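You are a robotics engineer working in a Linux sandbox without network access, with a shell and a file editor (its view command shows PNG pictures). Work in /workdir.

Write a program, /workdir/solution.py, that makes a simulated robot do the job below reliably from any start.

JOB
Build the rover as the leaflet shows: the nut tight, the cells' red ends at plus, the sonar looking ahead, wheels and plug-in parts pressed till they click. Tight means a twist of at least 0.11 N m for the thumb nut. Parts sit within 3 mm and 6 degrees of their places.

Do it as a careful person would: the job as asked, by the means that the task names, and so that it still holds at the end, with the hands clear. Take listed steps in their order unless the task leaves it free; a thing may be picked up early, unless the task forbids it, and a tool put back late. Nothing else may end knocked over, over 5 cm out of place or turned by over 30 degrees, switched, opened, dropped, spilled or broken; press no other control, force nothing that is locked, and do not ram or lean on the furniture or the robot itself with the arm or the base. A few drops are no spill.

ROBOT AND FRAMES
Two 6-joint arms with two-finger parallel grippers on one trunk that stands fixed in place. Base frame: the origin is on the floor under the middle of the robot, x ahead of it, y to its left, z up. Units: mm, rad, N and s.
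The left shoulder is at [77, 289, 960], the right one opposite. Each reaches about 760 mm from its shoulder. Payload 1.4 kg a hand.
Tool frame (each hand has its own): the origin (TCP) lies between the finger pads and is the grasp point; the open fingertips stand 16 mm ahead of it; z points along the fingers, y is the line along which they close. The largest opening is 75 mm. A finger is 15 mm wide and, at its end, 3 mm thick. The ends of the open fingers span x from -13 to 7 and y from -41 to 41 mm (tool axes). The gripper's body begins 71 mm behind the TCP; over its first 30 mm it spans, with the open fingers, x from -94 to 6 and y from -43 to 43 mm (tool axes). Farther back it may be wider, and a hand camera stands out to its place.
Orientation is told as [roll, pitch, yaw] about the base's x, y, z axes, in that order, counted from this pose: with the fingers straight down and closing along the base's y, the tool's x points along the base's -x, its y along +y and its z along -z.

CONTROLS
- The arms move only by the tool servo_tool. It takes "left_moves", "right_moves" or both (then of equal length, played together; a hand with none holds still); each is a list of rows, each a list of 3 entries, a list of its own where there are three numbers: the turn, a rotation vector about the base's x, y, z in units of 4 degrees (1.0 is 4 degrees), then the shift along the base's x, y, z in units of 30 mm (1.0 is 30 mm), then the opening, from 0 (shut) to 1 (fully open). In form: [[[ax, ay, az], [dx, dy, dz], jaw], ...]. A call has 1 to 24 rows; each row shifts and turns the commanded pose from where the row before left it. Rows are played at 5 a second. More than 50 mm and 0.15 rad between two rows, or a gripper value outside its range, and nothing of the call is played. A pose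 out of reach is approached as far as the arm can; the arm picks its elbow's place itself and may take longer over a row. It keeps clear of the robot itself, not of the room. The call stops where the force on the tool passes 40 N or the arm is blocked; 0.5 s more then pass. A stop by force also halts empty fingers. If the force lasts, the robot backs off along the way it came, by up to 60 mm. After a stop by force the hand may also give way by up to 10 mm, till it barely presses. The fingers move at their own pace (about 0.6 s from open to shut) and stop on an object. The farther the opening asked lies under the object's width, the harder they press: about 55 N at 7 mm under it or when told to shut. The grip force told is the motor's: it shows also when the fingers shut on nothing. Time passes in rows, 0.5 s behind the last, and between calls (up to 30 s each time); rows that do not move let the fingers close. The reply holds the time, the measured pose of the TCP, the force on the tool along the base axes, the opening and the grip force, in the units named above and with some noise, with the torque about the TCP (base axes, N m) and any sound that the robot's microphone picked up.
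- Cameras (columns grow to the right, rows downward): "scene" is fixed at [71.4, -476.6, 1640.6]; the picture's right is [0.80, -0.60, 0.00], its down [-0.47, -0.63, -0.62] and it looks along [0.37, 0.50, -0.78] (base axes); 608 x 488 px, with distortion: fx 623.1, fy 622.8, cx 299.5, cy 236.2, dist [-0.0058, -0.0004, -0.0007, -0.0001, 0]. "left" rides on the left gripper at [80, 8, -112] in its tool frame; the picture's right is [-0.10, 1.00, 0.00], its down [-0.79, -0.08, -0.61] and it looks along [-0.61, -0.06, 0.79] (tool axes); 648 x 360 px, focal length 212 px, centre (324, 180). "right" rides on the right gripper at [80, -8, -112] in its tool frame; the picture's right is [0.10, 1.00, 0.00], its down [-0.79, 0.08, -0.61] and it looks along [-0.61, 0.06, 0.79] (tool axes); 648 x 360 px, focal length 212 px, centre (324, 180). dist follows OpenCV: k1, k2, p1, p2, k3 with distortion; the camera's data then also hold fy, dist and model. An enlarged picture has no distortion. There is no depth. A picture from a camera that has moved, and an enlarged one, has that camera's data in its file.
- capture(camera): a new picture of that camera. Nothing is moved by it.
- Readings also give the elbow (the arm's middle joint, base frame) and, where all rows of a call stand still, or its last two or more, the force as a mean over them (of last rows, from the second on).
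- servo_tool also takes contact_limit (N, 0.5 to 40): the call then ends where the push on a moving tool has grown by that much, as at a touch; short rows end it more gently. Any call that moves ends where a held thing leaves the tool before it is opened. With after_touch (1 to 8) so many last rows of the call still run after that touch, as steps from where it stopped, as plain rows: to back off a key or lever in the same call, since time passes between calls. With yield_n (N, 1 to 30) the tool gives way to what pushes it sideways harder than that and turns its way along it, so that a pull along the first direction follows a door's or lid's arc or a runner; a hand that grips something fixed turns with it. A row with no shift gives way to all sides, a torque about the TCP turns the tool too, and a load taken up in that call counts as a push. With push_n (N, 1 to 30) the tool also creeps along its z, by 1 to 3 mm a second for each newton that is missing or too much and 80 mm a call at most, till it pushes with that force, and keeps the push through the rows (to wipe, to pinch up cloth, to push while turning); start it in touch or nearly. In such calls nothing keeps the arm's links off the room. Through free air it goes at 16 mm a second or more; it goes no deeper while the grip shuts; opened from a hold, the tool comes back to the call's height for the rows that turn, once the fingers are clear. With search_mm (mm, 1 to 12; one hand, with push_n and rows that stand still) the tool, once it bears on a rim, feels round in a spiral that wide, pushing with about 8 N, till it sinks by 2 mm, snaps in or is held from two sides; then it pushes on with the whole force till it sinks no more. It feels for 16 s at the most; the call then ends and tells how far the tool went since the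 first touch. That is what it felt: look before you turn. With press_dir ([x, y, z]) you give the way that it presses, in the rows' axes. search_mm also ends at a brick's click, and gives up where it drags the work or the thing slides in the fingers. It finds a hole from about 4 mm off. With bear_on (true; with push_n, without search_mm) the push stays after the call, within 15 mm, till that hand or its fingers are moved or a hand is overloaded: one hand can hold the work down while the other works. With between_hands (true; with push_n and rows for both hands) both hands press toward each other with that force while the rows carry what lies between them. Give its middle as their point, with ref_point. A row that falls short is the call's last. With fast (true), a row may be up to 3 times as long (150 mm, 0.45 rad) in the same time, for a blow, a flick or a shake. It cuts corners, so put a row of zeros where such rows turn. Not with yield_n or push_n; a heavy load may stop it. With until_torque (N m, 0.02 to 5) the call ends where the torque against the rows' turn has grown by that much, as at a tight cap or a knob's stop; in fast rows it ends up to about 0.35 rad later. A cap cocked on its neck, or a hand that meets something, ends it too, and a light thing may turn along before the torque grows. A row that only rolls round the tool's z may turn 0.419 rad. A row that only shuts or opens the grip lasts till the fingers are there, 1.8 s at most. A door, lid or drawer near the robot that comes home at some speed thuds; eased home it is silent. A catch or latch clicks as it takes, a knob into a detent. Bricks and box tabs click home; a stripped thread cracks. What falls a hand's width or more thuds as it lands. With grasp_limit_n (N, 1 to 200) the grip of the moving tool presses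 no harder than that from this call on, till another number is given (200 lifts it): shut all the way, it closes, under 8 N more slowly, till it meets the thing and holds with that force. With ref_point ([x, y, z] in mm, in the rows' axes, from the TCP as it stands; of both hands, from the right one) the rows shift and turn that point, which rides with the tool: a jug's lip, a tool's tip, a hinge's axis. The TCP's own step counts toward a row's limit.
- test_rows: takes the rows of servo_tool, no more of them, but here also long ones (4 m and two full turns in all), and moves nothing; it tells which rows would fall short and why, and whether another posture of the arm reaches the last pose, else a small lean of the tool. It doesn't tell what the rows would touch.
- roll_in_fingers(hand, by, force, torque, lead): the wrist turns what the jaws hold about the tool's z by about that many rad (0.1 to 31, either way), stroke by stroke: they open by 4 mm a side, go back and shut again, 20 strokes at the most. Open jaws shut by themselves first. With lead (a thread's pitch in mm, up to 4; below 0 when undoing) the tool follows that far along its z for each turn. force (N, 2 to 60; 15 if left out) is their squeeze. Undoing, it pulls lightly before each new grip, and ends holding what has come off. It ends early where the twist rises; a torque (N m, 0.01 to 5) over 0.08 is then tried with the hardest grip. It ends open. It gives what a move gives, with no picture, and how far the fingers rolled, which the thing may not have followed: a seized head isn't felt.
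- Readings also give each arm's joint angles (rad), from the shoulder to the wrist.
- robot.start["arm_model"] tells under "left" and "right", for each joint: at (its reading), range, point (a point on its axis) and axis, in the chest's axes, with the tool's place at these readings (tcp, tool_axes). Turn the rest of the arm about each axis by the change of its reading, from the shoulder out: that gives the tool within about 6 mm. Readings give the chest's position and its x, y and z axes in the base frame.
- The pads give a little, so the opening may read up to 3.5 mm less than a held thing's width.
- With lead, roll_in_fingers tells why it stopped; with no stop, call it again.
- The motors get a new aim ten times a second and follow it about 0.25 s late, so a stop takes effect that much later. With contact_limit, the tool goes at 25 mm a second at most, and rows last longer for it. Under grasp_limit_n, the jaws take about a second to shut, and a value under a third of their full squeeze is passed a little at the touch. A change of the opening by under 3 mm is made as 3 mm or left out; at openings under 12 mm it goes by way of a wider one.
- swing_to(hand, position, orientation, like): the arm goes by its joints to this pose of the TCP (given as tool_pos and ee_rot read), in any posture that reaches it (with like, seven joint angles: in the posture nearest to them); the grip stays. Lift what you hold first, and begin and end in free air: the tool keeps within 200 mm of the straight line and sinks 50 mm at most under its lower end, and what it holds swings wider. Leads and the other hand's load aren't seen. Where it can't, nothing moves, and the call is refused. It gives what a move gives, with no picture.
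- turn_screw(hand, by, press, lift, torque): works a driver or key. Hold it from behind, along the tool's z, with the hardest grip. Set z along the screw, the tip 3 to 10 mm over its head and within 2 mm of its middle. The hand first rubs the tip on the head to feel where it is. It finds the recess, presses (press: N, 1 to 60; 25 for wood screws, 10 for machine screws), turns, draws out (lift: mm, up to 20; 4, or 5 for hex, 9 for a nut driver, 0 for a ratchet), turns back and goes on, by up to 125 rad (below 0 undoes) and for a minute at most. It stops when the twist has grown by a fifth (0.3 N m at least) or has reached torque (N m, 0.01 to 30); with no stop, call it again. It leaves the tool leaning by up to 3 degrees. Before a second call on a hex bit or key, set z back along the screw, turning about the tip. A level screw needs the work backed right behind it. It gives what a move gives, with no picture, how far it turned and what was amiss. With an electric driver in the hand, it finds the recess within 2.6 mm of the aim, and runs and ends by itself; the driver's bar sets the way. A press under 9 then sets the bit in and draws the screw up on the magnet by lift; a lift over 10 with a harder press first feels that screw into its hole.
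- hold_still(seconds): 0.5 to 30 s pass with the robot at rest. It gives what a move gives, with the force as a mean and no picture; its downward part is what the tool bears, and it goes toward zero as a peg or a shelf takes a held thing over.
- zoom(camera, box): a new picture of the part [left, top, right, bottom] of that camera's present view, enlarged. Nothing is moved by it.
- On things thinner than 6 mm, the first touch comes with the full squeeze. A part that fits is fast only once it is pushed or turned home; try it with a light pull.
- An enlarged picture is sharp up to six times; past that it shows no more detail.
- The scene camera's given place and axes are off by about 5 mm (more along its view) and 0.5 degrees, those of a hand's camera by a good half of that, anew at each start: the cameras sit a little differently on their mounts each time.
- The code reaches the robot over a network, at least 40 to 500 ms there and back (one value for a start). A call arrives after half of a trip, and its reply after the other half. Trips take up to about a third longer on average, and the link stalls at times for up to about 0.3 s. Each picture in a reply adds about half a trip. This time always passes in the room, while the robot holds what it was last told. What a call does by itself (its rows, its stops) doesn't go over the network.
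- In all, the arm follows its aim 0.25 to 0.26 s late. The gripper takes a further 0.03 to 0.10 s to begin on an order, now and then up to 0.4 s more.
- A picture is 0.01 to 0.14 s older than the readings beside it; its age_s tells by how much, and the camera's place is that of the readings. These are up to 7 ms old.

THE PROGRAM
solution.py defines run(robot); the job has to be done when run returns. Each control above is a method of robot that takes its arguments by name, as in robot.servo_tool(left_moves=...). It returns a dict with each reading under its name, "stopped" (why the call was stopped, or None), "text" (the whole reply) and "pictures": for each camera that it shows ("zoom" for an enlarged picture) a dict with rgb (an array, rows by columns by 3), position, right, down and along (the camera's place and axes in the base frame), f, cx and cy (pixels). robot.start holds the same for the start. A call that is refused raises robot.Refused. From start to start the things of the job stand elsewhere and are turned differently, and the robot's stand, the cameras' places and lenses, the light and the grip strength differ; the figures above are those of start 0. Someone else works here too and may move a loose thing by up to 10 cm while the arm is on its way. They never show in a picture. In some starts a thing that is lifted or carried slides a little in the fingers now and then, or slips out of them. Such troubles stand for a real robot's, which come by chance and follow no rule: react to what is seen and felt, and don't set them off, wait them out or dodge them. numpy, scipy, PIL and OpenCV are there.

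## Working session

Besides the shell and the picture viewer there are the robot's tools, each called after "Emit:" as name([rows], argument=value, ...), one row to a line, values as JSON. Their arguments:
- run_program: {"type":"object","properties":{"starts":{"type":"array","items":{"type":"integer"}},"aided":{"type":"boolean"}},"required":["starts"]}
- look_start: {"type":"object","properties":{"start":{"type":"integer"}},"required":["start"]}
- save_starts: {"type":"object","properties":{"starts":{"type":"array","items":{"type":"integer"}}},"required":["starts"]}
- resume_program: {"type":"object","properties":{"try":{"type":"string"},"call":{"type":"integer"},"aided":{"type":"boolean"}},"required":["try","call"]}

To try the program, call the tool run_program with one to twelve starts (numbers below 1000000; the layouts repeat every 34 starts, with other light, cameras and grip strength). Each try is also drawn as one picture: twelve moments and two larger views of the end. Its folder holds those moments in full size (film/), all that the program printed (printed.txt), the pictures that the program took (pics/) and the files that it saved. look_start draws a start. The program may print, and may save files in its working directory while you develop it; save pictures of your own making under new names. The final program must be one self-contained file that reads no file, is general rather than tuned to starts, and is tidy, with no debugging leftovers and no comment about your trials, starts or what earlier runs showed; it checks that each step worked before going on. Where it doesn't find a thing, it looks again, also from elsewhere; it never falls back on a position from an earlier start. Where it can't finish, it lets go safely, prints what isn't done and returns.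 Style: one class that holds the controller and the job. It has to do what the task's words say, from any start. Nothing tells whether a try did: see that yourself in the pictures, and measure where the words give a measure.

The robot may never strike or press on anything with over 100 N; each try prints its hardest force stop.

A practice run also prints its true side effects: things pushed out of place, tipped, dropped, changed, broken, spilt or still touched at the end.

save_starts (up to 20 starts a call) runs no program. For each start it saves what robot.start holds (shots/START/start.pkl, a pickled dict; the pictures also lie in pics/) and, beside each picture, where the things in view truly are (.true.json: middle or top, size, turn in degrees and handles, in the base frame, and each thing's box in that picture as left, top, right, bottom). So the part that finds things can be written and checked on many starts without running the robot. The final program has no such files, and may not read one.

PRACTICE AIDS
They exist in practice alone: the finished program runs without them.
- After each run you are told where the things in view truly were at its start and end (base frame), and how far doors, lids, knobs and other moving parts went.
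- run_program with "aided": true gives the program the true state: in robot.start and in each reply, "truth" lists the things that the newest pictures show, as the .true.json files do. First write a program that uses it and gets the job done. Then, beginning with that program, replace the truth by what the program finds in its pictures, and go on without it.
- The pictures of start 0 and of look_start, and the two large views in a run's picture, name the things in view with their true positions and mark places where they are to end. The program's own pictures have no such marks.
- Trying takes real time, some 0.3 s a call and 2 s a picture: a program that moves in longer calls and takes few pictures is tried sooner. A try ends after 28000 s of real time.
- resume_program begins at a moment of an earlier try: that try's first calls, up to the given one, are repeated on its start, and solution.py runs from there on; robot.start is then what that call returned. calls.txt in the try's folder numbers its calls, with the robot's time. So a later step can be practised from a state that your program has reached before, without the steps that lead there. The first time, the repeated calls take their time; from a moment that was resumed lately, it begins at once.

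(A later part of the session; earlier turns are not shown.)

```bash
cd /workdir && cat src/d_vision.py src/d_wtints.py
```

```text
# ---------------------------------------------------------------- pictures


def picture(data):
    axes = square(np.array([data["right"], data["down"], data["along"]]).T)
    return SimpleNamespace(rgb=data["rgb"].astype(np.float32), f=data["f"], middle=np.array([data["cx"], data["cy"]]),
                           size=np.array(data["rgb"].shape[1::-1]), pose=frame(data["position"], axes))


def pixels(pic, points):
    """Where points, given in the camera's axes, lie in the picture."""
    return pic.middle + pic.f * points[..., :2] / np.maximum(points[..., 2:], 1.0)


def rays_at(pic, uv):
    flat = (np.asarray(uv, float) - pic.middle) / pic.f
    return unit(np.concatenate([flat, np.ones_like(flat[..., :1])], axis=-1))


def colours_at(image, uv):
    at = (uv - 0.5).astype(np.float32)
    return cv2.remap(image, at[..., 0], at[..., 1], cv2.INTER_LINEAR, borderMode=cv2.BORDER_REPLICATE)


def within(pic, uv, margin):
    return np.all((uv > margin) & (uv < pic.size - margin), axis=-1)


def edges_seen(pic, body, pose, others=(), most=700):
    """Points on the edges that the camera sees, with the paints on both sides. Poses are in the camera's axes."""
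    points = carry(pose, body.points)
    rays = unit(points)
    left, right = body.left @ pose[:3, :3].T, body.right @ pose[:3, :3].T
    facing = np.c_[np.sum(left * rays, axis=1), np.sum(right * rays, axis=1)] < 0
    crease = facing.all(axis=1) & (np.sum(left * right, axis=1) < 0.85)
    keep = np.flatnonzero(((facing[:, 0] != facing[:, 1]) | crease) & (points[:, 2] > 20)
                          & within(pic, pixels(pic, points), 4))
    keep = keep[np.linspace(0, len(keep) - 1, min(len(keep), 3 * most)).astype(int)]
    points, rays, tangents = points[keep], rays[keep], body.tangents[keep] @ pose[:3, :3].T
    across = unit(np.cross(tangents, rays))
    across *= np.sign(np.sum(across * (left + right)[keep], axis=1))[:, None]
    distance = np.linalg.norm(points, axis=1)
    aside = across * np.maximum(0.3, 1.2 * distance / pic.f)[:, None]
    depth, paint = cast([(body, pose), *others], np.zeros(3),
                        unit(np.vstack([points + 0.02 * across, points - aside, points + aside])))
    depth, (_, inner, outer) = depth.reshape(3, -1), paint.reshape(3, -1)
    crease = crease[keep]
    good = (depth[0] > distance - 0.5) & (inner == body.paint[keep]) & (depth[1] > distance - 3)
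    good &= (inner != PAINT["unsure"]) & (outer != PAINT["unsure"]) & (depth[2] > distance - 3)
    plain = np.abs(PALETTE[inner] - PALETTE[outer]).max(axis=1) < 30
    good &= ~plain | (inner == PAINT["steel"]) | (crease & (inner != PAINT["rim"]))
    good = np.flatnonzero(good)
    good = good[np.linspace(0, len(good) - 1, min(len(good), most)).astype(int)]
    uv = pixels(pic, points[good])
    along = unit(pixels(pic, points[good] + 0.1 * tangents[good]) - uv)
    normals = along[:, ::-1] * (1, -1)
    normals *= np.sign(np.sum(normals * (pixels(pic, points[good] + 0.1 * across[good]) - uv), axis=1))[:, None]
    metal = (inner == PAINT["steel"]) | (inner == PAINT["gold"])
    loose = plain | (inner == PAINT["steel"]) | (outer == PAINT["steel"])
    return SimpleNamespace(points=body.points[keep][good], normals=normals, inner=inner[good], outer=outer[good],
                           loose=loose[good], crease=(crease & plain & ~metal)[good], index=keep[good])


TONES = np.array([[0.25, 0.25, 0.25], [1.0, -1.0, 0.0], [0.45, 0.45, -0.9]])


def edge_strengths(pic, edges, uv, reach):
    """How much the picture, at whole pixel steps across each edge, changes as that edge's paints would have it."""
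    steps = np.arange(-reach - 3, reach + 4)
    along = edges.normals[:, ::-1] * (1, -1)
    line = uv[:, None] + steps[None, :, None] * edges.normals[:, None]
    profile = sum(colours_at(pic.rgb, line + k * along[:, None]) for k in (-2, -1, 0, 1, 2)) / 5
    rise = (profile[:, 4:] + profile[:, 3:-1] - profile[:, 1:-3] - profile[:, :-4]) / 2
    level = (profile[:, 4:] + profile[:, :-4]).mean(axis=2) / 2 + 25
    change = rise @ TONES.T
    wanted = unit((PALETTE[edges.outer] - PALETTE[edges.inner]) @ TONES.T)
    size = np.linalg.norm(change, axis=2)
    agree = np.einsum("ijk,ik->ij", change, wanted)
    raw = np.where(edges.loose[:, None], size, np.maximum(agree, 0) ** 2 / (size + 1e-6))
    return raw, raw / level


def edge_offsets(pic, edges, uv, reach):
    """How many pixels outward each edge is found, and how sure that is."""
    raw, strength = edge_strengths(pic, edges, uv, reach)
    steps = np.arange(-reach, reach + 1)
    peak = (raw[:, 1:-1] >= raw[:, :-2]) & (raw[:, 1:-1] > raw[:, 2:])
    sure = 1 - np.exp(-(strength[:, 1:-1] / 0.15) ** 2)
    merit = peak * np.sqrt(strength[:, 1:-1]) * sure * np.exp(-0.7 * (steps / reach) ** 2)
    best, rows = merit.argmax(axis=1), np.arange(len(uv))
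    before, top, after = (raw[rows, best + k] for k in range(3))
    fine = np.clip(0.5 * (after - before) / (2 * top - before - after + 1e-6), -0.5, 0.5)
    return steps[best] + fine, (peak * sure)[rows, best]


def slopes(pic, edges, pose):
    """Pixels that each edge moves outward for each component of a nudge of the pose."""
    points = carry(pose, edges.points)
    pull = np.c_[edges.normals, -np.sum(edges.normals * points[:, :2], axis=1) / points[:, 2]] * pic.f / points[:, 2:]
    return np.c_[pull, np.cross(points - pose[:3, 3], pull)]


def spread(mm, degrees, axes=np.eye(3)):
    """The weight of a guess that is good to so many mm along, and degrees about, the given axes."""
    both = np.kron(np.eye(2), axes)
    return both @ np.diag(np.r_[np.broadcast_to(mm, 3), np.radians(np.broadcast_to(degrees, 3))] ** -2.0) @ both.T


def fit(pic, body, pose, others=(), guess=None, weight=spread(20, 10), reaches=(3, 2, 1.2, 0.7, 0.5, 0.4)):
    """Lay a shape's edges on those of the picture, seeking them within the reaches (mm) in turn."""
    guess = pose if guess is None else guess
    result = SimpleNamespace(pose=pose, score=0.0, count=0, weight=weight, metal=0.0)
    for reach_mm in reaches:
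        edges = edges_seen(pic, body, pose, others)
        if len(edges.points) < 12:
            return result
        scale = pic.f / np.median(carry(pose, edges.points)[:, 2])
        reach = max(2, round(reach_mm * scale))
        uv = pixels(pic, carry(pose, edges.points))
        offsets, sure = edge_offsets(pic, edges, uv, reach)
        sure = sure * np.where(edges.crease, 0.4 * (reach_mm < 1), 1)
        rows, step, back = slopes(pic, edges, pose), np.zeros(6), gap(pose, guess)
        for width in (reach, reach / 2, reach / 3, max(0.6, reach / 5)):
            weights = sure / (1 + ((offsets - rows @ step) / width) ** 2) ** 2
            trust = min(1, 60 / len(rows)) / max(0.5, reach / 5) ** 2
            normal = trust * (rows.T * weights) @ rows
            step = np.linalg.solve(normal + weight, trust * rows.T @ (weights * offsets) + weight @ back)
        pose = nudged(pose, step)
    misses = offsets - rows @ step
    matched = sure * np.exp(-0.5 * (misses / max(1.0, 0.2 * scale)) ** 2)
    outline = ~edges.crease
    return SimpleNamespace(pose=pose, score=matched[outline].sum() / (outline.sum() + 5), count=len(rows),
                           weight=normal, metal=np.sum((matched - 0.4)[edges.inner == PAINT["steel"]]))


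def slide(pic, body, pose, others=(), reach_mm=15, blur_mm=0.7):
    """Shift a shape across the line of sight to where its outline meets the most edges; gives the pose and a mark."""
    edges = edges_seen(pic, body, pose, others, most=160)
    use = ~edges.crease
    if use.sum() < 10:
        return pose, 0.0
    points = carry(pose, edges.points[use])
    scale = pic.f / np.median(points[:, 2])
    shrink = max(1, round(blur_mm * scale))
    cache = pic.__dict__.setdefault("slopes", {})
    if shrink not in cache:
        small = cv2.GaussianBlur(pic.rgb, (0, 0), 0.8 * shrink)[shrink // 2::shrink, shrink // 2::shrink]
        level = small.mean(axis=2, keepdims=True) + 25
        cache[shrink] = [cv2.Sobel(small, -1, *way) / 4 @ TONES.T.astype(np.float32) / level for way in ((1, 0), (0, 1))]
    by_x, by_y = cache[shrink]
    n = max(1, round(reach_mm * scale / shrink))
    by_x, by_y = (np.pad(g, ((n, n + 1), (n, n + 1), (0, 0))) for g in (by_x, by_y))
    wanted = unit((PALETTE[edges.outer] - PALETTE[edges.inner]) @ TONES.T).astype(np.float32)
    total = np.zeros((2 * n + 1, 2 * n + 1), np.float32)
    cells = (pixels(pic, points) / shrink).astype(int)
    for (u, v), (nx, ny), tone, loose in zip(cells, edges.normals[use], wanted[use], edges.loose[use]):
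        window = np.s_[v:v + 2 * n + 1, u:u + 2 * n + 1]
        change = float(nx) * by_x[window] + float(ny) * by_y[window]
        size = np.sqrt(np.einsum("ijk,ijk->ij", change, change))
        value = 0.7 * size if loose else np.maximum(change @ tone, 0) ** 2 / (size + 1e-6)
        total += value / (value + 0.15)
    v, u = np.unravel_index(total.argmax(), total.shape)
    middle = points.mean(axis=0)
    ray = rays_at(pic, pixels(pic, middle) + (np.array([u, v]) - n) * shrink)
    swing = Rotation.from_rotvec(np.cross(unit(middle), ray)).as_matrix()
    return frame(axes=swing) @ pose, total.max() / (len(cells) + 5)



# How each paint differs from the table in red over green and yellow over blue, the leeway, and its range of brightness.
TINTS = {
    "table": (0.0, 0.0, 0.06, -1.1, 0.5), "wood": (0.27, 0.32, 0.13, -1.2, 0.4), "black": (0.11, -0.06, 0.09, -4, -0.6),
    "cream": (0.13, -0.02, 0.085, -0.6, 1), "gold": (0.35, 1.0, 0.42, -1.3, 1), "red": (1.05, 0.45, 0.42, -2, 1),
    "orange": (0.85, 1.05, 0.4, -1.5, 1), "green": (-0.55, 0.1, 0.28, -2, 1), "blue": (-0.38, -0.72, 0.3, -1.6, 1),
    "sky": (-0.72, -1.0, 0.36, -1.8, 1), "purple": (0.26, -0.5, 0.23, -1.6, 1),
}


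def tints(pic):
    """Red over green, yellow over blue, and brightness, as logarithms."""
    level = np.log(cv2.GaussianBlur(pic.rgb, (0, 0), 1.0) + 6)
    return level @ np.float32([[1, 0.5, 1 / 3], [-1, 0.5, 1 / 3], [0, -1, 1 / 3]])


def commonest_tint(samples, start):
    for radius in (0.09, 0.06, 0.04, 0.04):
        near = samples[np.linalg.norm(samples[:, :2] - start[:2], axis=1) < radius]
        start = np.median(near, axis=0) if len(near) > 50 else start
    return start


def painted(pic, paint):
    """Which pixels have a paint's colour."""
    if not hasattr(pic, "tints"):
        pic.tints = tints(pic)
        pic.tints -= commonest_tint(pic.tints[::4, ::4].reshape(-1, 3), pic.arm.table_tint).astype(np.float32)
    red, yellow, leeway, dark, bright = TINTS[paint]
    level = pic.tints[..., 2]
    return (np.hypot(pic.tints[..., 0] - red, pic.tints[..., 1] - yellow) < leeway) & (level > dark) & (level < bright)


def on_plane(pic, uv, height):
    """Where the rays through pixels meet a level plane."""
    rays = rays_at(pic, uv) @ pic.pose[:3, :3].T
    return pic.pose[:3, 3] + rays * (height - pic.pose[2, 3]) / np.minimum(rays[..., 2:], -1e-3)


def blobs(pic, mask, height, bridge_mm):
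    """The patches of a mask, largest first, each as its points on a level plane and the area that it shows in mm²."""
    n = 2 * round(bridge_mm * pic.f / (pic.pose[2, 3] - height) / 2) + 1
    mask = cv2.morphologyEx(mask.astype(np.uint8), cv2.MORPH_OPEN, np.ones((2, 2), np.uint8))
    count, labels, stats, _ = cv2.connectedComponentsWithStats(cv2.morphologyEx(mask, cv2.MORPH_CLOSE, np.ones((n, n), np.uint8)))
    found = []
    for k in 1 + np.flatnonzero(stats[1:, cv2.CC_STAT_AREA] >= 10):
        uv = np.argwhere(labels == k)[:, ::-1] + 0.5
        points = on_plane(pic, uv, height)
        depth = carry(inverse(pic.pose), points)[:, 2]
        found.append((points, np.sum((depth / pic.f) ** 2 * rays_at(pic, uv)[:, 2])))
    return sorted(found, key=lambda blob: -blob[1])
```

```bash
cd /workdir && cat src/e_arm.py
```

```text
# ---------------------------------------------------------------- the arms

DOWN = np.diag([-1.0, 1.0, -1.0])
JOINTS = [0, 1, 3, 4, 5, 6]


def arm_geometry(start, side):
    """Link lengths and limits for the angles: heading, shoulder, elbow, wrist pitch, wrist swing and roll."""
    model = start["arm_model"][side]
    chest = frame(start["chest position"], np.array(start["chest axes"]).T)
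    points, axes = carry(chest, model["point"])[JOINTS], np.array(model["axis"])[JOINTS] @ chest[:3, :3].T
    tool = chest @ frame(model["tcp"], square(np.array(model["tool_axes"]).T))
    wrist = points[4] + axes[4] * (axes[4] @ (points[3] - points[4]))
    lengths = np.linalg.norm(np.diff([points[1], points[2], points[3], wrist], axis=0), axis=1)
    arm = SimpleNamespace(root=np.r_[points[0, :2], points[1, 2]], lead=np.linalg.norm((points[1] - points[0])[:2]),
                          lengths=lengths, wrist=carry(inverse(tool), wrist) * (1, 0, 1), base=np.eye(4))
    angles = solve(arm, tool)[0]
    arm.signs = np.sign(np.sum(jacobian(arm, angles)[3:].T * axes, axis=1))
    arm.zero = angles - arm.signs * np.array(model["at"])[JOINTS]
    arm.limits = np.sort(arm.zero[:, None] + arm.signs[:, None] * np.array(model["range"])[JOINTS], axis=1)
    return arm


def solve(arm, tools):
    """The joint angles for tool poses, and by how many mm the arm could stretch farther."""
    tools = inverse(arm.base) @ tools
    x, z = tools[..., :3, 0], tools[..., :3, 2]
    wrist = tools[..., :3, 3] + tools[..., :3, :3] @ arm.wrist - arm.root
    heading = np.arctan2(wrist[..., 1], wrist[..., 0])
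    out = np.stack([np.cos(heading), np.sin(heading), 0 * heading], axis=-1)
    side = np.cross(Z, out)
    swing = np.arcsin(np.clip(np.sum(z * side, axis=-1), -1, 1))
    pitch = np.arctan2(np.sum(z * out, axis=-1), z[..., 2]) % (2 * np.pi)
    plain = np.cos(pitch)[..., None] * out - np.sin(pitch)[..., None] * Z
    roll = np.arctan2(np.sum(np.cross(plain, x) * z, axis=-1), np.sum(plain * x, axis=-1))
    upper, fore, last = arm.lengths
    far, high = np.sum(wrist * out, axis=-1) - arm.lead - last * np.sin(pitch), wrist[..., 2] - last * np.cos(pitch)
    elbow = np.arccos(np.clip((far ** 2 + high ** 2 - upper ** 2 - fore ** 2) / (2 * upper * fore), -1, 1))
    shoulder = np.arctan2(far, high) - np.arctan2(fore * np.sin(elbow), upper + fore * np.cos(elbow))
    angles = np.stack([heading, shoulder, elbow, pitch - shoulder - elbow, swing, roll], axis=-1)
    return angles, upper + fore - np.hypot(far, high)


def links(arm, angles):
    """The tool's pose, and a point on and the direction of each joint's axis."""
    heading, shoulder, elbow, pitch, swing, roll = np.moveaxis(np.asarray(angles, float), -1, 0)[..., None]
    out = np.cos(heading) * X + np.sin(heading) * Y
    side = np.cross(Z, out)
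    points, lean = [arm.root + 0 * out, arm.root + arm.lead * out], 0
    for length, bend in zip(arm.lengths, (shoulder, elbow, pitch)):
        lean = lean + bend
        way = np.sin(lean) * out + np.cos(lean) * Z
        points.append(points[-1] + length * way)
    plain = np.cross(side, way)
    z = np.cos(swing) * way + np.sin(swing) * side
    x = np.cos(roll) * plain + np.sin(roll) * np.cross(z, plain)
    tool = np.zeros(out.shape[:-1] + (4, 4))
    tool[..., :3, :3] = np.stack([x, np.cross(z, x), z], axis=-1)
    tool[..., :3, 3], tool[..., 3, 3] = points[-1] - tool[..., :3, :3] @ arm.wrist, 1
    axes = np.stack([Z + 0 * out, side, side, side, -plain, z], axis=-2)
    return arm.base @ tool, carry(arm.base, np.stack([*points, points[-1]], axis=-2)), axes @ arm.base[:3, :3].T


def jacobian(arm, angles, point=np.zeros(3)):
    """How a point that rides with the tool shifts, and how the tool turns, with each joint."""
    _, joints, axes = links(arm, angles)
    return np.vstack([np.cross(axes, point - joints).T, axes.T])


def swayed(axes, lever):
    """How a point shifts and turns with a nudge, given in some axes, of a body whose origin lies lever behind it."""
    return np.block([[axes, np.cross(axes.T, lever).T], [np.zeros((3, 3)), axes]])


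def bends(arm, angles, trend):
    """How each joint's true angle departs from its reading per unit of its offset, its slack and its sag."""
    elbow = arm.lengths[0] * np.sin(angles[1])
    wrist = elbow + arm.lengths[1] * np.sin(angles[1] + angles[2])
    levers = [0, wrist / 1000 - 0.35, (wrist - elbow) / 1000 - 0.2, np.sin(angles[1:4].sum()), -np.sin(angles[4]), 0]
    return np.c_[np.eye(6), np.diag(trend), np.diag(levers)]


def spheres(arm, angles):
    """Centres and radii of spheres that cover an arm with its hand."""
    tool, joints, axes = links(arm, angles)
    hand = np.einsum("...ij,pj->...pi", tool[..., :3, :3], HAND_SPHERES[:, :3]) + tool[..., None, :3, 3]
    limbs = [joints[..., k, :] * (1 - share) + joints[..., k + 1, :] * share for k in (1, 2) for share in (0.25, 0.5, 0.75, 1)]
    limbs = np.stack([*limbs, joints[..., 4, :], joints[..., 4, :] + 62 * axes[..., 4, :]], axis=-2)
    return np.concatenate([hand, limbs], axis=-2), np.r_[HAND_SPHERES[:, 3], [45] * 9, 38]


def clearance(arm, angles, other, other_angles):
    """For each of an arm's postures, how near it comes to the other arm in any of that one's."""
    (mine, radii), theirs = spheres(arm, angles), spheres(other, other_angles)[0]
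    reach = np.linalg.norm(mine[:, None, :, None] - theirs[None, :, None], axis=-1) - radii[:, None] - radii
    return reach.min(axis=(1, 2, 3))


def read_tool(reading, side):
    return frame(reading[side + "_tool_pos"], Rotation.from_euler("xyz", reading[side + "_ee_rot"]).as_matrix() @ DOWN)


# ---------------------------------------------------------------- the map of the table

CELL_MM, MAP_CORNER, MAP_SHAPE = 2.0, np.array([0.0, -800.0]), (500, 800)
MAP_PLACES = np.dstack([*(np.indices(MAP_SHAPE) + 0.5) * CELL_MM + MAP_CORNER[:, None, None], np.zeros(MAP_SHAPE)])


def cells_of(points):
    return tuple(np.clip(((points[..., k] - MAP_CORNER[k]) / CELL_MM).astype(int), 0, MAP_SHAPE[k] - 1) for k in (0, 1))


def stamp(heights, body, pose):
    """Raise the map to the top of each of a shape's solids."""
    for corners in body.bodies:
        points = carry(pose, corners)
        outline = cv2.convexHull(((points[:, 1::-1] - MAP_CORNER[::-1]) / CELL_MM * 16 - 8).astype(np.int32))
        low = np.maximum(outline[:, 0].min(axis=0) // 16 - 1, 0)
        high = np.maximum(outline[:, 0].max(axis=0) // 16 + 2, 0)
        window = heights[low[1]:high[1], low[0]:high[0]]
        if window.size:
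            mask = cv2.fillConvexPoly(np.zeros(window.shape, np.uint8), outline - 16 * low, 1, shift=4)
            window[mask > 0] = np.maximum(window[mask > 0], points[:, 2].max())


def grown(image, mm):
    n = 2 * round(mm / CELL_MM) + 1
    return cv2.dilate(image, cv2.getStructuringElement(cv2.MORPH_ELLIPSE, (n, n)))


def overlap(outlines, half):
    """Which outlines reach into the rectangle with these half sides about the origin."""
    return ((outlines.min(axis=-2) < half) & (outlines.max(axis=-2) > np.negative(half))).all(axis=-1)


def headroom(heights, poses, points):
    """How far the lowest of the points stays above the map, for each of the poses."""
    placed = np.einsum("nij,pj->npi", poses[:, :3, :3], points, optimize=True) + poses[:, None, :3, 3]
    return (placed[..., 2] - heights[cells_of(placed)]).min(axis=1, initial=np.inf)


# ---------------------------------------------------------------- ways to hold a part


def upward(pose):
    """The part's own axis that points most nearly up."""
    k = np.argmax(np.abs(pose[2, :3]))
    return np.eye(3)[k] * np.sign(pose[2, k])


def lowest(kind, up):
    return (kind.shape.corners @ up).min()


def tidied(kind, pose):
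    """Of the poses in which a part looks the same, one with a side up that is listed for its kind."""
    axes = pose[:3, :3]
    if kind.round_about is not None and abs(axes[2, kind.round_about]) < 0.7:
        axis = np.eye(3)[kind.round_about]
        up = next(rest for rest in kind.rests if rest @ axis == 0)
        axes = axes @ turn(axis, np.degrees(np.arctan2(np.cross(up, axes[2]) @ axis, up @ axes[2])))
    options = [frame(pose[:3, 3], axes @ alike) for alike in kind.alike]
    return next((p for rest in kind.rests for p in options if upward(p) @ rest > 0.5), options[0])


def variants(kind, pose):
    """The poses in which a part looks the same and has the same side up."""
    up = upward(pose)
    return np.array([pose @ frame(axes=alike) for alike in kind.alike if up @ alike @ up > 0.999])


def lying(kind, up, place, heading):
    """The pose of a part that rests with one of its axes up."""
    other = np.roll(np.abs(up), 1)
    return frame(place - lowest(kind, up) * Z, turn(Z, heading) @ np.array([other, np.cross(up, other), up]))


def resting_poses(kind, up, spots):
    """Poses of a part at each of the (place, cost) spots with each of twelve headings, and their costs."""
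    poses = np.array([[lying(kind, up, place, heading) for heading in range(0, 360, 30)] for place, _ in spots])
    return poses, np.tile([[cost] for _, cost in spots], 12)


def way_in(kind, seat):
    """The way, in the chassis's axes, that a part goes into its seat."""
    return -np.sign(seat[0, 3]) * X if kind is WHEEL else -Z


def holds(kind, first_up, second_up, seating):
    """Tool poses in a part's frame, with the width held, that suit it with the one and with the other side up."""
    result = []
    for k in kind.grips if seating else kind.table_grips:
        across = np.eye(3)[k]
        if across @ first_up or across @ second_up:
            continue
        for degrees in range(-54, 55, 3 if first_up @ second_up == 0 else 6):
            z = turn(across, degrees) @ -first_up
            tilts = angle(z, -first_up), angle(z, -second_up)
            if tilts[1] > (kind.lean if seating else 55):
                continue
            tip = z * kind.depth
            for up, tilt, rim in zip((first_up, second_up), tilts, (0, kind.rim * seating)):
                tip = tip + up * max(0, lowest(kind, up) + rim + 2 + 6 * np.sin(np.radians(tilt)) - tip @ up)
            for y in (across, -across):
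                pose = frame(tip, np.array([np.cross(y, z), y, z]).T) @ frame(-TIP)
                result.append(SimpleNamespace(pose=pose, width=kind.size[k], tilts=tilts))
    return result
```

```bash
cd /workdir && cat src/f_motion.py
```

```text
# ---------------------------------------------------------------- the controller and the job

STIFFNESS = np.array([80e3, 80e3, 80e3, 10e3, 10e3, 10e3])
FRICTION = np.array([[-0.004, -0.025, -0.011, -0.008, -0.010, -0.007], [0.004, 0.020, 0.008, 0.008, 0.010, 0.008]])
JERKS = np.array([0.003, 0.003, 0.006, 0.002, 0.0013, 0.002])
JOINT_CHOICES = np.array(list(itertools.product((0, 1), repeat=6))[1:])
WRIST = np.arange(6) > 2
SLACK = np.array([-0.0025, -0.0005, -0.0005, -0.0008, -0.0015, -0.0007])
SAG = np.array([0, 0.025, 0.025, 0.011, 0.009, 0])
CHASSIS_SLOTS = np.s_[60:64]
FOLDED = np.array([0.0, -0.1, 1.75, 1.25, 0.0, 0.0])
FULL_OPENING = 75.0
TIGHT = 0.24


class Setback(Exception):
    """A step that did not work and may be tried again."""


@dataclasses.dataclass(eq=False)
class Part:
    """A part with its pose on the table, its seat on the chassis, or its pose and width between the fingers."""

    kind: SimpleNamespace
    pose: np.ndarray
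    seat: np.ndarray = None
    fast: bool = False
    proud: float = 0.0
    ends_told: bool = False
    held: np.ndarray = None
    taken: np.ndarray = None
    width: float = 0.0


class RoverBuilder:
    """Builds the rover with two soft arms, steering by the cameras on the hands."""

    def __init__(self, robot):
        self.robot, self.reading, self.heard = robot, dict(robot.start), ""
        self.arms = [arm_geometry(robot.start, side) for side in ("left", "right")]
        for k, (arm, side) in enumerate(zip(self.arms, ("left", "right"))):
            arm.side, arm.as_read = side, arm_geometry(robot.start, side)
            arm.joint_slots, arm.mount_slots, arm.base_slots = (np.s_[30 * k + a:30 * k + b] for a, b in ((0, 18), (18, 24), (24, 30)))
            arm.aim, arm.opening, arm.load, arm.trend = read_tool(robot.start, side), FULL_OPENING, None, np.zeros(6)
            arm.lens = picture(robot.start["pictures"][side])
            arm.mount, arm.table_tint = inverse(arm.aim) @ arm.lens.pose, None
            arm.home = FOLDED + (np.sign(arm.root[1]) * 0.75, 0, 0, 0, 0, 0)
        # What is learnt on the way: the errors of each arm's joints, camera and base, then where the chassis lies.
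        self.adopt(np.r_[np.tile(np.r_[np.zeros(6), SLACK, SAG, np.zeros(10), -0.013, 0], 2), 500, 0, 740, 0])
        doubts = np.r_[[0.012] * 3, [0.05] * 3, [0.001] * 6, 0.6 * SAG, [3] * 3, [0.005] * 3, [5] * 3, 0.005, 0.007, 0]
        causes = np.diag(np.r_[doubts, doubts, 100, 100, 20, 1])
        # A wrist that is out of true shows less at the fingertips than its lever would have it.
        causes[[24, 54], [3, 33]] = 250 * doubts[3]
        self.doubt = causes @ causes.T
        self.chassis, self.parts, self.lost_at, self.random = np.eye(4), [], None, np.random.default_rng(0)
        self.ready = self.stationed = False
        self.ground = np.where(MAP_PLACES[..., 0] > 480, 300, 100).astype(np.float32)
        self.bare, self.board, self.kept_clear = np.zeros((3, *MAP_SHAPE), bool)

    # ------------------------------------------------------------ where the hands are

    def adopt(self, learnt):
        self.learnt = learnt
        for arm in self.arms:
            arm.base = nudged(frame(arm.root), learnt[arm.base_slots]) @ frame(-arm.root)

    def motors(self, arm):
        return arm.zero + arm.signs * np.array(self.reading[arm.side + "_joint angles"])[JOINTS]

    def command(self, arm):
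        return solve(arm.as_read, arm.aim)[0]

    def bend(self, arm, angles, trend):
        return bends(arm, angles, trend) @ self.learnt[arm.joint_slots]

    def joints(self, arm):
        """The true joint angles."""
        motors = self.motors(arm)
        return motors + self.bend(arm, motors, arm.trend)

    def tool(self, arm):
        return links(arm, self.joints(arm))[0]

    def mount(self, arm):
        return nudged(arm.mount, self.learnt[arm.mount_slots])

    def width(self, arm):
        return self.reading[arm.side + "_width"]

    def force(self, arm):
        return np.array(self.reading.get(arm.side + "_mean force", self.reading[arm.side + "_wrist_force"]))

    def table(self):
        return self.learnt[CHASSIS_SLOTS][2]

    def feasible(self, arm, tools):
        """The true joint angles for tool poses, and how many rad they keep from the joints' ends and full stretch."""
        angles = solve(arm, tools)[0]
        motors = angles - self.learnt[arm.joint_slots][:6]
        room = np.minimum(motors - arm.limits[:, 0], arm.limits[:, 1] - motors).min(axis=-1)
        return angles, np.minimum(room, np.minimum(motors[..., 2], angles[..., 2]) - 0.25)

    # ------------------------------------------------------------ moving

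    def note(self, reply):
        self.reading = reply
        self.heard += str(reply.get("heard", ""))

    def send(self, commands, still=0, **options):
        """Play equally long lists of joint commands, given as (arm, list) pairs, and then rows that stand still."""
        rows = {}
        for arm, angles in commands:
            allowed = np.clip(np.reshape(angles, (-1, 6)), arm.limits[:, 0] + 0.03, arm.limits[:, 1] - 0.03)
            allowed[:, 2] = np.maximum(allowed[:, 2], 0.15)
            aims = [arm.aim, *links(arm.as_read, allowed)[0]]
            rows[arm.side] = [gap(a, b) for a, b in zip(aims, aims[1:])] + [np.zeros(6)] * still
        steps = np.array(list(rows.values()))
        sizes = np.maximum(np.linalg.norm(steps[..., :3], axis=-1) / 48, np.linalg.norm(steps[..., 3:], axis=-1) / 0.145)
        cuts = np.maximum(1, np.ceil(sizes.max(axis=0))).astype(int)
        steps = np.repeat(steps / cuts[:, None], cuts, axis=1)
        for first in range(0, steps.shape[1], 24):
            moves = {}
            for (arm, _), part in zip(commands, steps[:, first:first + 24]):
                moves[arm.side + "_moves"] = [[(s[3:] / np.radians(4)).tolist(), (s[:3] / 30).tolist(),
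                                               arm.opening / FULL_OPENING] for s in part]
                arm.aim = functools.reduce(nudged, part, arm.aim)
            self.note(self.robot.servo_tool(**moves, **options))
            if self.reading["stopped"]:
                self.halted([arm for arm, _ in commands])

    def halted(self, arms):
        reason = self.reading["stopped"]
        for arm in arms:
            if arm.load and arm.load.seat is not None:
                arm.opening, arm.load = min(FULL_OPENING, self.width(arm) + 9), None
                self.note(self.robot.servo_tool(**{arm.side + "_moves": [[[0, 0, 0], [0, 0, 0], arm.opening / FULL_OPENING]] * 3}))
            self.free(arm)
        raise Setback(reason)

    def free(self, arm):
        """After a call that leaves the commanded pose unknown: rise into free air and command a known one."""
        for _ in range(4):
            low = read_tool(self.reading, arm.side)[2, 3]
            rise = [[[0, 0, 0], [0, 0, 0.5], arm.opening / FULL_OPENING]] * 4
            self.note(self.robot.servo_tool(**{arm.side + "_moves": rise}))
            if read_tool(self.reading, arm.side)[2, 3] > low + 30:
                break
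        arm.aim = read_tool(self.reading, arm.side)
        self.swing(arm, self.motors(arm))

    def swing(self, arm, motors):
        """Command joint angles outright. Rows only add to the commanded pose, which so drifts over time."""
        aim = links(arm.as_read, motors)[0]
        orientation = Rotation.from_matrix(aim[:3, :3] @ DOWN).as_euler("xyz")
        try:
            self.note(self.robot.swing_to(hand=arm.side, position=aim[:3, 3].tolist(), orientation=orientation.tolist(),
                                          like=list(self.reading[arm.side + "_joint angles"])))
            arm.aim = aim
        except self.robot.Refused:
            pass

    def eased(self, arm):
        """The command that holds the arm where it is, with no heavy joint about to slip."""
        motors = self.motors(arm)
        return np.clip(self.command(arm), *motors + FRICTION * (2, 0.6, 0.6, 0.8, 2, 2))

    def commands(self, arm, path):
        """Commands that take the joints along a path of true angles, leading each by what its friction needs.

        The first of them only takes up the friction, so that the joints set off together.
        """
        here, command, result = self.joints(arm), self.eased(arm), []
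        for angles in path:
            moving = np.abs(angles - here) > 0.0003
            arm.trend = np.where(moving, np.sign(angles - here), arm.trend)
            for at in [angles] if result else [here, angles]:
                lead = np.where(arm.trend > 0, FRICTION[1], FRICTION[0]) - self.bend(arm, at - self.learnt[arm.joint_slots][:6], arm.trend)
                command = np.where(moving, at + lead, command)
                result.append(command)
            here = np.where(moving, angles, here)
        return result

    def straight(self, arm, goal, step):
        """True joint angles along the straight way to a tool pose, at most step mm apart."""
        start = self.tool(arm)
        way = gap(start, goal)
        n = int(max(np.linalg.norm(way[:3]) / step, np.linalg.norm(way[3:]) / 0.1)) + 1
        return solve(arm, np.array([nudged(start, way * (k + 1) / n) for k in range(n)]))[0]

    def follow(self, arm, path, still=2):
        self.send([(arm, self.commands(arm, path))], still)

    def glide(self, arm, goal, step=12, still=2):
        self.follow(arm, self.straight(arm, goal, step), still)

    def best_step(self, arm, point, miss, weights):
        """The joint step against a miss at a point. The joints move in jerks, so only those that help are used."""
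        effects = JOINT_CHOICES[:, None] * (weights @ jacobian(arm, self.joints(arm), point))
        normal = effects.transpose(0, 2, 1) @ effects + 80 * np.eye(6)
        steps = -np.linalg.solve(normal, (weights @ miss @ effects)[..., None])[..., 0]
        left = np.sum((weights @ miss + np.einsum("nij,nj->ni", effects, steps)) ** 2, axis=1)
        return steps[np.argmin(left + np.sum((effects * JERKS) ** 2, axis=(1, 2)) + 80 * np.sum(steps ** 2, axis=1))]

    def trim(self, arm, measure, point, way, mm, along, tries=9):
        """Correct a miss at a point of the tool till it is within mm beside a way and along it.

        The wrist's joints always take a run-up from the same side, so that their friction is the same each time.
        """
        weights, marks, boost = 32 * np.eye(6), np.full(6, np.nan), np.zeros(6)
        weights[:3, :3] = np.eye(3) - (1 - min(0.6, mm / along)) * np.outer(way, way)
        for leeway in np.linspace(1, 2, tries):
            miss = measure() / leeway
            if np.linalg.norm(np.cross(miss[:3], way)) < mm and abs(miss[:3] @ way) < along and np.linalg.norm(miss[3:]) < 0.035:
                return True
            before, miss = self.joints(arm), miss * leeway
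            step = self.best_step(arm, carry(self.tool(arm), point), miss, weights)
            fine, wrist = np.abs(step).max() < 0.025, WRIST & (np.abs(step) > 0.0004)
            ends = self.commands(arm, [before + step + np.sign(step) * boost])
            rows = np.linspace(*ends, int(np.linalg.norm(miss[:3]) / 4) + 3)
            if fine:
                fresh = self.motors(arm) + step + FRICTION[1]
                marks = np.where(wrist, np.where(np.isnan(marks), fresh, marks + step), marks)
                run_up = np.c_[[1, 1, 0.3, 0.1, 0]] * (FRICTION[0] - FRICTION[1] - 0.004 - np.maximum(step, 0))
                rows = np.where(wrist, marks + run_up, ends[0] + np.c_[[0, 0, 0.4, 0.8, 1]] * (ends[1] - ends[0]))
                arm.trend = np.where(wrist, 1.0, arm.trend)
            else:
                marks[:] = np.nan
            self.send([(arm, rows)], 1)
            boost = (boost + 0.003) * (~WRIST & (step != 0) & ((self.joints(arm) - before) * step < 0.25 * step ** 2))
        return False

    def settle(self, arm, goal, mm=1.5, along=2.0):
        """Come down to a tool pose by the arm's own readings."""
        if apart(self.tool(arm), goal)[0] > 10:
            self.glide(arm, shifted(goal, 2 * Z), 10)
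        self.trim(arm, lambda: gap(goal @ frame(TIP), self.tool(arm) @ frame(TIP)), TIP, -Z, mm, along, 5)

    def dipping(self, arm, point):
        """The way that a point goes when the shoulder alone lowers it, which is the steadiest move of the arm."""
        return unit(jacobian(arm, self.joints(arm), point)[:3, 1])

    def dip(self, arm, mm):
        angles = self.joints(arm)
        step = mm / np.linalg.norm(jacobian(arm, angles, self.tool(arm)[:3, 3])[:3, 1])
        self.follow(arm, angles + np.linspace(0, step, 4)[1:, None] * np.eye(6)[1])

    def grip(self, arm, opening, **options):
        still = 3 if abs(opening - self.width(arm)) < 15 and not options else 6
        arm.opening = float(np.clip(opening, 0, FULL_OPENING))
        self.send([(arm, [])], still, **options)

    def joint_path(self, arm, corners):
        """Joint angles through the corners, spaced so that each is one row from the last."""
        path = []
        for a, b in zip(corners, corners[1:]):
            tools = links(arm, np.linspace(a, b, 9))[0]
            mm, degrees = np.max([apart(p, q) for p, q in zip(tools, tools[1:])], axis=0) * 8
            path += list(np.linspace(a, b, int(max(mm / 40, degrees / 7.5)) + 2)[1:])

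    def travel(self, arm, goal, still=2):
        """Go through free air to true joint angles, drawing the arm up and in as far as the things on the way need."""
        other = self.partner(arm)
        if np.abs(self.joints(other) - other.home).max() > 0.15:
            self.route(other, other.home, 0)
        self.route(arm, goal, still)

    def partner(self, arm):
        return self.arms[arm is self.arms[0]]

    def route(self, arm, goal, still):
        start, heights, other = self.joints(arm), grown(self.heights(), 14), self.partner(arm)
        points = np.vstack(hand_points(max(arm.opening, self.width(arm))))
        if arm.load:
            points = np.vstack([points, carry(arm.load.held, arm.load.kind.shape.corners[::3])])

        def room(path):
            tools, joints, _ = links(arm, path)
            wrists = joints[:, 3:5] - 60 * Z
            return np.min([headroom(heights, tools, points), (wrists[..., 2] - heights[cells_of(wrists)]).min(axis=1),
                           clearance(arm, path, other, self.joints(other)[None])], axis=0)

        def drawn(angles, share):
            return angles + share * (FOLDED - angles) * (0, 1, 1, 1, share, 0)

        enough, best = min(20, room(np.array([start, goal])).min() - 2), None
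        for share in (0, 0.1, 0.2, 0.35, 0.5, 0.75, 1):
            path = self.joint_path(arm, [start, drawn(start, share), drawn(goal, share), goal] if share else [start, goal])
            rooms = room(np.vstack([path, (path[1:] + path[:-1]) / 2]))
            mark = min(rooms.min() - enough, np.percentile(rooms, 40) - (20 if len(path) > 4 else enough))
            if best is None or mark > best[0]:
                best = mark, path
            if mark >= 0:
                break
        self.swing(arm, self.command(arm))
        self.follow(arm, best[1], still)

    def lift(self, arm, mm):
        """Rise straight up, as far toward mm as the arm reaches."""
        tool = self.tool(arm)
        goals = np.array([shifted(tool, h * Z) for h in np.linspace(mm, 0.25 * mm, 4)])
        self.glide(arm, goals[np.argmax(self.feasible(arm, goals)[1] > -0.05)], 10, 0)

    def pushing(self, arm, angles, point, force):
        """What to add to the commands for the hand to push with a force at a point."""
        return force @ jacobian(arm, angles, point)[:3] / STIFFNESS

    def heights(self, without=None):
        """A map of how high things stand."""
        heights = self.ground + np.float32(self.table())
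        stamp(heights, CHASSIS, self.chassis)
        for part in self.parts:
            if part is not without and not any(arm.load is part for arm in self.arms):
                stamp(heights, part.kind.shape, self.pose_of(part))
        return heights

    def pose_of(self, part):
        return part.pose if part.seat is None else self.chassis @ part.seat
```

```bash
cd /workdir && cat src/g_see.py src/g_survey.py
```

```text
    # ------------------------------------------------------------ looking

    def photo(self, arm, point, span):
        """An enlarged picture that shows about span mm round a point."""
        camera = self.tool(arm) @ self.mount(arm)
        local = carry(inverse(camera), point)
        half = arm.lens.size / 2 / np.clip(arm.lens.size[1] * local[2] / (arm.lens.f * span), 1, 6)
        middle = np.clip(pixels(arm.lens, local), half, arm.lens.size - half)
        return self.snap(arm, np.r_[middle - half, middle + half])

    def snap(self, arm, box):
        reply = self.robot.zoom(camera=arm.side, box=[int(round(side)) for side in box])
        self.reading = {**self.reading, **reply}
        pic = picture(reply["pictures"]["zoom"])
        pic.arm, pic.motors, pic.trend = arm, self.motors(arm), arm.trend
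        pic.fingers = finger_shape(round(self.width(arm) + (1.5 if arm.load else 0), 1))
        self.place_camera(pic)
        return pic

    def place_camera(self, pic):
        pic.joints = pic.motors + self.bend(pic.arm, pic.motors, pic.trend)
        pic.tool = links(pic.arm, pic.joints)[0]
        pic.pose = pic.tool @ self.mount(pic.arm)

    def scenery(self, pic, without=None):
        """All known things but one, with their poses in the camera's axes."""
        things = [(pic.fingers, pic.tool)] + ([] if without is CHASSIS else [(CHASSIS, self.chassis)])
        for part in self.parts:
            if part is not without:
                holder = next((arm for arm in self.arms if arm.load is part), None)
                things.append((part.kind.shape, self.tool(holder) @ part.held if holder else self.pose_of(part)))
        return [(body, inverse(pic.pose) @ pose) for body, pose in things]

    def match(self, pic, body, pose, others, mm, degrees, axes=np.eye(3), seek=0.0, turns=(0,)):
        """Fit a shape that is guessed to within so many mm and degrees.

        It is first sought up to seek mm off in the picture, with each of the turns about the vertical.
        """
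        start = guess = inverse(pic.pose) @ pose
        if seek:
            tries = [slide(pic, body, inverse(pic.pose) @ nudged(pose, np.r_[0, 0, 0, np.radians(by) * Z]), others, seek,
                           max(0.7, seek / 35)) for by in turns]
            start = max(tries, key=lambda tried: tried[1])[0]
        reaches = (5, 3, 3, 2, 1.2, 0.7, 0.5, 0.4)[0 if len(turns) > 1 else 2:]
        weight = spread(mm, degrees, pic.pose[:3, :3].T @ axes)
        result = fit(pic, body, start, others, guess, weight, reaches)
        for _ in range(10):
            if not 0.2 < result.score < 0.68:
                break
            jolt = self.random.multivariate_normal(np.zeros(6), np.linalg.inv(weight + spread(1.3, 5)))
            result = max(result, fit(pic, body, nudged(result.pose, jolt), others, guess, weight, (1.2, 0.7, 0.5, 0.4)),
                         key=lambda fitted: fitted.score)
        result.local, result.pose = result.pose, pic.pose @ result.pose
        return result

    def update(self, residual, noise):
        """Kalman step on what is learnt; residual() gives what a measurement misses by, and the slopes of that."""
        prior = self.learnt.copy()
        for _ in range(4):
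            miss, slopes_ = residual()
            miss, total = miss + slopes_ @ (self.learnt - prior), slopes_ @ self.doubt @ slopes_.T + noise
            gain = np.linalg.solve(total, slopes_ @ self.doubt).T
            self.adopt(prior + gain @ miss)
        if miss @ np.linalg.solve(total, miss) > 45:
            self.adopt(prior)
            return False
        self.doubt -= gain @ total @ gain.T
        return True

    def learn_mount(self, arm):
        """Find where the camera sits on the hand from the outline of the fingers."""
        for _ in range(2):
            pic = self.photo(arm, carry(self.tool(arm), (0, 0, -12)), 85)
            seen = self.match(pic, pic.fingers, pic.tool, [], 4, 0.4, seek=9)
            if seen.score > 0.55:
                break
        else:
            return False
        mount = inverse(seen.local)
        lever = swayed(mount[:3, :3], mount[:3, 3])
        noise = lever @ np.linalg.inv(seen.weight + spread(10, 2)) @ lever.T + np.linalg.inv(spread(0.2, 0.05))
        return self.update(lambda: (gap(self.mount(arm), mount), np.eye(len(self.learnt))[arm.mount_slots]), noise)

    def resting_chassis(self):
        *place, heading = self.learnt[CHASSIS_SLOTS]
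        return frame(place, turn(Z, np.degrees(heading)))

    def loosen_chassis(self, mm, degrees):
        self.doubt[[60, 61, 63], [60, 61, 63]] += np.array([mm, mm, np.radians(degrees)]) ** 2

    def expect_chassis(self, place, heading):
        """Forget where the chassis was, for a new guess."""
        self.learnt[CHASSIS_SLOTS][[0, 1, 3]] = *place, np.radians(heading)
        self.chassis = self.resting_chassis()
        self.loosen_chassis(60, 20)

    def learn_from_chassis(self, pic, seen):
        """The chassis lies flat on the table, so each sight of it tells how the arm's readings err."""
        arm = pic.arm

        def residual():
            self.place_camera(pic)
            pose, slopes_ = pic.pose @ seen.local, np.zeros((6, len(self.learnt)))
            slopes_[:, arm.joint_slots] = jacobian(arm, pic.joints, pose[:3, 3]) @ bends(arm, pic.motors, pic.trend)
            slopes_[:, arm.mount_slots] = swayed(pic.tool[:3, :3], pose[:3, 3] - pic.pose[:3, 3])
            slopes_[:, arm.base_slots] = swayed(np.eye(3), pose[:3, 3] - carry(arm.base, arm.root))
            slopes_[:, CHASSIS_SLOTS] = -np.eye(6)[:, [0, 1, 2, 5]]
            return gap(pose, self.resting_chassis()), slopes_

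        both, wobble = np.kron(np.eye(2), pic.pose[:3, :3]), 0.0012 * jacobian(arm, pic.joints, seen.pose[:3, 3])
        noise = both @ np.linalg.inv(seen.weight / 2 + spread(50, 20)) @ both.T + wobble @ wobble.T
        noise += np.linalg.inv(spread(0.2, 0.05))
        if not self.update(residual, noise):
            self.loosen_chassis(100, 60)
            self.update(residual, noise)
        self.place_camera(pic)
        self.chassis = pic.pose @ seen.local

    def see_chassis(self, pic, mm=3.0, degrees=1.0):
        others = self.scenery(pic, CHASSIS)
        seen = self.match(pic, CHASSIS, self.chassis, others, mm, degrees, seek=2.5 * mm,
                          turns=3 * np.arange(-(degrees // 2), degrees // 2 + 1))
        if seen.score > 0.6 and seen.count > 150:
            self.learn_from_chassis(pic, seen)
            return True
        return False

    def sight_chassis(self, arm, point, mm=3.0, degrees=1.0, span=130):
        """Look at the chassis round a point; gives the picture."""
        for more in (1, 3):
            pic = self.photo(arm, point, span * more ** 0.5)
            if self.see_chassis(pic, mm * more, degrees * more):
                return pic
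        raise Setback("the chassis is not where it was")

    def viewpoints(self, arm, target, near, far, count=4000):
        """Joint angles and camera poses, drawn at random, from which a point is seen clear of the fingers."""
        draw = self.random.uniform
        axes = Rotation.from_euler("ZYX", draw((-180, -50, -20), (180, 50, 20), (count, 3)), degrees=True).as_matrix() @ DOWN
        mount = self.mount(arm)
        sight = np.einsum("nij,nj->ni", axes @ mount[:3, :3], unit(draw((-0.3, -0.55, 1), (0.3, -0.3, 1), (count, 3))))
        tools = np.tile(np.eye(4), (count, 1, 1))
        tools[:, :3, :3], tools[:, :3, 3] = axes, target - sight * draw(near, far, (count, 1)) - axes @ mount[:3, 3]
        angles, room = self.feasible(arm, tools)
        good = (room > 0.2) & (sight[:, 2] < -0.3) & (tools[:, 0, 3] > 230) & (np.abs(angles[:, 0]) < 1.15)
        good[good] = headroom(grown(self.heights(), 20), tools[good], np.vstack(hand_points(FULL_OPENING))) > 30
        return angles[good], tools[good] @ mount

    def look_from(self, target, near, far, merit):
        """Bring a camera to where it sees a target from the way, of those it can, that has the most merit; gives the arm."""
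        options = []
        for arm in self.arms:
            angles, cameras = self.viewpoints(arm, target, near, far)
            marks = (merit(unit(cameras[:, :3, 3] - target)) - 0.06 * np.abs(angles - self.joints(arm)).max(axis=1)
                     - np.linalg.norm(cameras[:, :3, 3] - target, axis=1) / 2000)
            options += [(marks.max(), arm, angles[marks.argmax()])] if len(marks) else []
        if not options:
            raise Setback("a place on the table cannot be looked at")
        _, arm, angles = max(options, key=lambda option: option[0])
        self.travel(arm, angles, 3)
        return arm

    def look_down(self, target):
        return self.look_from(target, 170, 420, lambda ways: ways[:, 2])

    def calibrate(self, arm, views=6):
        """Look at the chassis in postures that differ in every joint."""
        taken, seen = [], 0
        for _ in range(views + 4):
            angles, cameras = self.viewpoints(arm, self.chassis[:3, 3], 220, 420)
            steep = unit(cameras[:, :3, 3] - self.chassis[:3, 3])[:, 2] > 0.55
            novelty = np.min([np.linalg.norm((angles - old) * (1, 1.5, 1, 1.5, 1.5, 0.6), axis=1) for old in taken]
                             or [-np.linalg.norm(angles - FOLDED, axis=1)], axis=0)
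            taken.append(angles[np.argmax(np.minimum(novelty, 1.2) + 9 * steep - 0.2 * np.abs(angles - self.joints(arm)).max(axis=1))])
            self.travel(arm, taken[-1], 3)
            rough = np.sqrt(self.doubt[arm.joint_slots, arm.joint_slots][3, 3]) * 400 + 3
            pic = self.photo(arm, self.chassis[:3, 3], 260)
            if self.see_chassis(pic, rough, rough / 4):
                seen += 1
                self.learn_tint(pic)
            if seen == views:
                break
        return seen >= 3

    # ------------------------------------------------------------ finding things

    def overlook(self, arm, ahead, aside):
        """Go to a high pose from which the table is seen round a place."""
        side = np.sign(arm.root[1])
        tilt = np.clip((ahead - 360) / 6, 5, 35)
        place = (270 + 2 * tilt, side * np.clip(side * aside, 20, 460), self.table() + 335)
        self.travel(arm, solve(arm, frame(place, turn(Y, -tilt) @ DOWN))[0], 3)

    def spot_chassis(self, arm):
        """Look for the yellow deck in all that a hand's camera sees."""
        pic = self.snap(arm, np.r_[0, 0, arm.lens.size])
        red, yellow, _ = np.moveaxis(tints(pic), -1, 0)
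        for points, area in blobs(pic, (yellow > 0.85) & (red > 0.05) & (red < 0.5), self.table() + DECK, 16)[:3]:
            if area < 2500 or not 200 < np.median(points[:, 0]) < 800:
                continue
            middle, (first, second), degrees = cv2.minAreaRect(points[:, :2].astype(np.float32))
            close = self.photo(arm, np.r_[middle, self.table()], 300)
            for heading in degrees + 90 * (first > second) + np.array([0, 180]):
                self.expect_chassis(middle, heading)
                if self.see_chassis(close, 25, 9):
                    return True
        return False

    def find_chassis(self):
        for ahead, aside in ((480, 100), (480, -100), (400, 250), (400, -250), (560, 200), (560, -200)):
            arm = self.arms[aside < 0]
            self.overlook(arm, ahead, aside)
            if self.spot_chassis(arm):
                return
        raise Setback("the chassis is nowhere to be seen")

    def learn_tint(self, pic):
        """The table's colour in this camera, from beside the chassis."""
        uv = self.random.uniform(0, 1, (20000, 2)) * pic.size
        beyond = (np.abs(carry(inverse(self.chassis), on_plane(pic, uv, self.table()))[:, :2]) - (50, 122)).max(axis=1)
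        u, v = uv[(beyond > 10) & (beyond < 70)].astype(int).T
        samples = tints(pic)[v, u]
        pic.arm.table_tint = commonest_tint(samples, np.median(samples, axis=0))

    def size_up(self, pic, kind, place, ups):
        """The best fit of a kind of part that rests near a place with one of the axes up."""
        others, tries = self.scenery(pic), []
        for up in ups:
            ways = len(variants(kind, lying(kind, up, place, 0)))
            for heading in np.arange(0, 360 / ways, 15):
                pose = lying(kind, up, place, heading)
                tries.append((*slide(pic, kind.shape, inverse(pic.pose) @ pose, others, 0.4 * kind.size.max() + 6, 1.0), pose))
        fits = []
        for local, _, pose in sorted(tries, key=lambda tried: -tried[1])[:4]:
            pose[:3, 3] = on_plane(pic, pixels(pic, local[:3, 3]), pose[2, 3])
            fits.append(self.match(pic, kind.shape, pose, others, (10, 10, 2.5), (0.7, 0.7, 12)))
        return max(fits, key=lambda seen: seen.score)

    def clues(self, pic, kind):
        """Places on the table, not taken by known things, that show about as much of a kind's colour as it has."""
        places, table, wood = [], painted(pic, "table"), painted(pic, "wood")
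        areas = np.prod(kind.size) / kind.size
        ring = np.array([turn(Z, a)[0] for a in range(0, 360, 15)]) * (0.6 * kind.size.max() + 8)
        for points, area in blobs(pic, painted(pic, kind.paint), self.table() + np.median(kind.size) / 2, 3):
            place = points.mean(axis=0)
            local = carry(inverse(pic.pose), np.vstack([place, place + ring]))
            uv = pixels(pic, local[1:])
            u, v = uv[within(pic, uv, 0)].astype(int).T
            if (0.15 * areas.min() < area < 1.3 * np.linalg.norm(areas) and 200 < place[0] < 800
                    and np.linalg.norm(local[0]) < 650 and (table | wood)[v, u].sum() > 5
                    and np.isinf(cast(self.scenery(pic), np.zeros(3), unit(local[:1]))[0][0])):
                places.append(np.r_[place[:2], self.table() + BOARD * (wood[v, u].sum() > table[v, u].sum())])
        return places

    def missing(self):
        return [kind for kind in SEARCH_ORDER if sum(part.kind is kind for part in self.parts) < len(kind.seats)]

    def gather(self, pic, any_way):
        """Take a closer look at whatever in a picture could be a missing part."""
        for kind in self.missing():
            for place in self.clues(pic, kind):
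                if kind not in self.missing() or any(np.linalg.norm(self.pose_of(part)[:2, 3] - place[:2]) < 12 for part in self.parts):
                    continue
                close = self.photo(pic.arm, place + 8 * Z, 70 + kind.size.max())
                for ups in (kind.rests[:1], kind.rests[1:])[:1 + any_way]:
                    seen = self.size_up(close, kind, place, ups)
                    self.tell("clue", kind, close, seen)
                    if seen.score > kind.likeness + 0.08:
                        self.parts.append(Part(kind, tidied(kind, seen.pose)))
                        break

    def scan(self, arm, any_way=False):
        """Note the bare table, and find missing parts, in what a hand's camera sees beyond its fingers."""
        width, height = arm.lens.size
        for left in (0, 0.45 * width):
            pic = self.snap(arm, (left, 0, left + 0.55 * width, 0.55 * height))
            local = carry(inverse(pic.pose) @ frame(self.table() * Z), MAP_PLACES)
            uv = pixels(pic, local)
            shown = within(pic, uv, 1) & (local[..., 2] > 50) & (np.linalg.norm(local, axis=-1) < 800)
            u, v = uv[shown].astype(int).T
            for paint, known in (("table", self.bare), ("wood", self.board)):
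                known[shown] |= cv2.morphologyEx(painted(pic, paint).astype(np.uint8), cv2.MORPH_OPEN, np.ones((5, 5)))[v, u] > 0
            self.gather(pic, any_way)

    def chart(self):
        """Guess how high all else stands: the wider a patch that is not seen to be flat, the higher."""
        known = np.zeros(MAP_SHAPE, np.float32)
        for body, pose in [(CHASSIS, self.chassis)] + [(part.kind.shape, part.pose) for part in self.parts]:
            stamp(known, body, pose)
        known = grown(known, 12) > 0
        labels = cv2.connectedComponents((self.bare | known).astype(np.uint8))[1]
        self.bare = (self.bare | known) & (labels == labels[cells_of(self.chassis[:3, 3])])
        behind = np.maximum.accumulate(self.bare, axis=0) | (MAP_PLACES[..., 0] > 500)
        board = self.board & behind & (grown(self.board.astype(np.uint8), 20) > 0)
        board = cv2.morphologyEx(board.astype(np.uint8), cv2.MORPH_OPEN, np.ones((4, 4))) > 0
        width = cv2.distanceTransform((behind & ~self.bare & ~board).astype(np.uint8), cv2.DIST_L2, 3) * CELL_MM
        board = cv2.morphologyEx(board.astype(np.uint8), cv2.MORPH_CLOSE, np.ones((25, 25))) > 0
        cone = np.minimum(3.5 * np.maximum(width - 3, 0), np.where(MAP_PLACES[..., 0] > 480, 300, 100))
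        self.ground = np.maximum(cone, BOARD * board).astype(np.float32)
        self.bare &= ~board

    def survey(self):
        ahead, aside = self.chassis[:2, 3]
        for arm in self.arms[::-1]:
            for farther, wider in ((60, 90), (-70, 270)):
                self.overlook(arm, ahead + farther, aside + wider * np.sign(arm.root[1]))
                self.scan(arm)
        self.chart()
```

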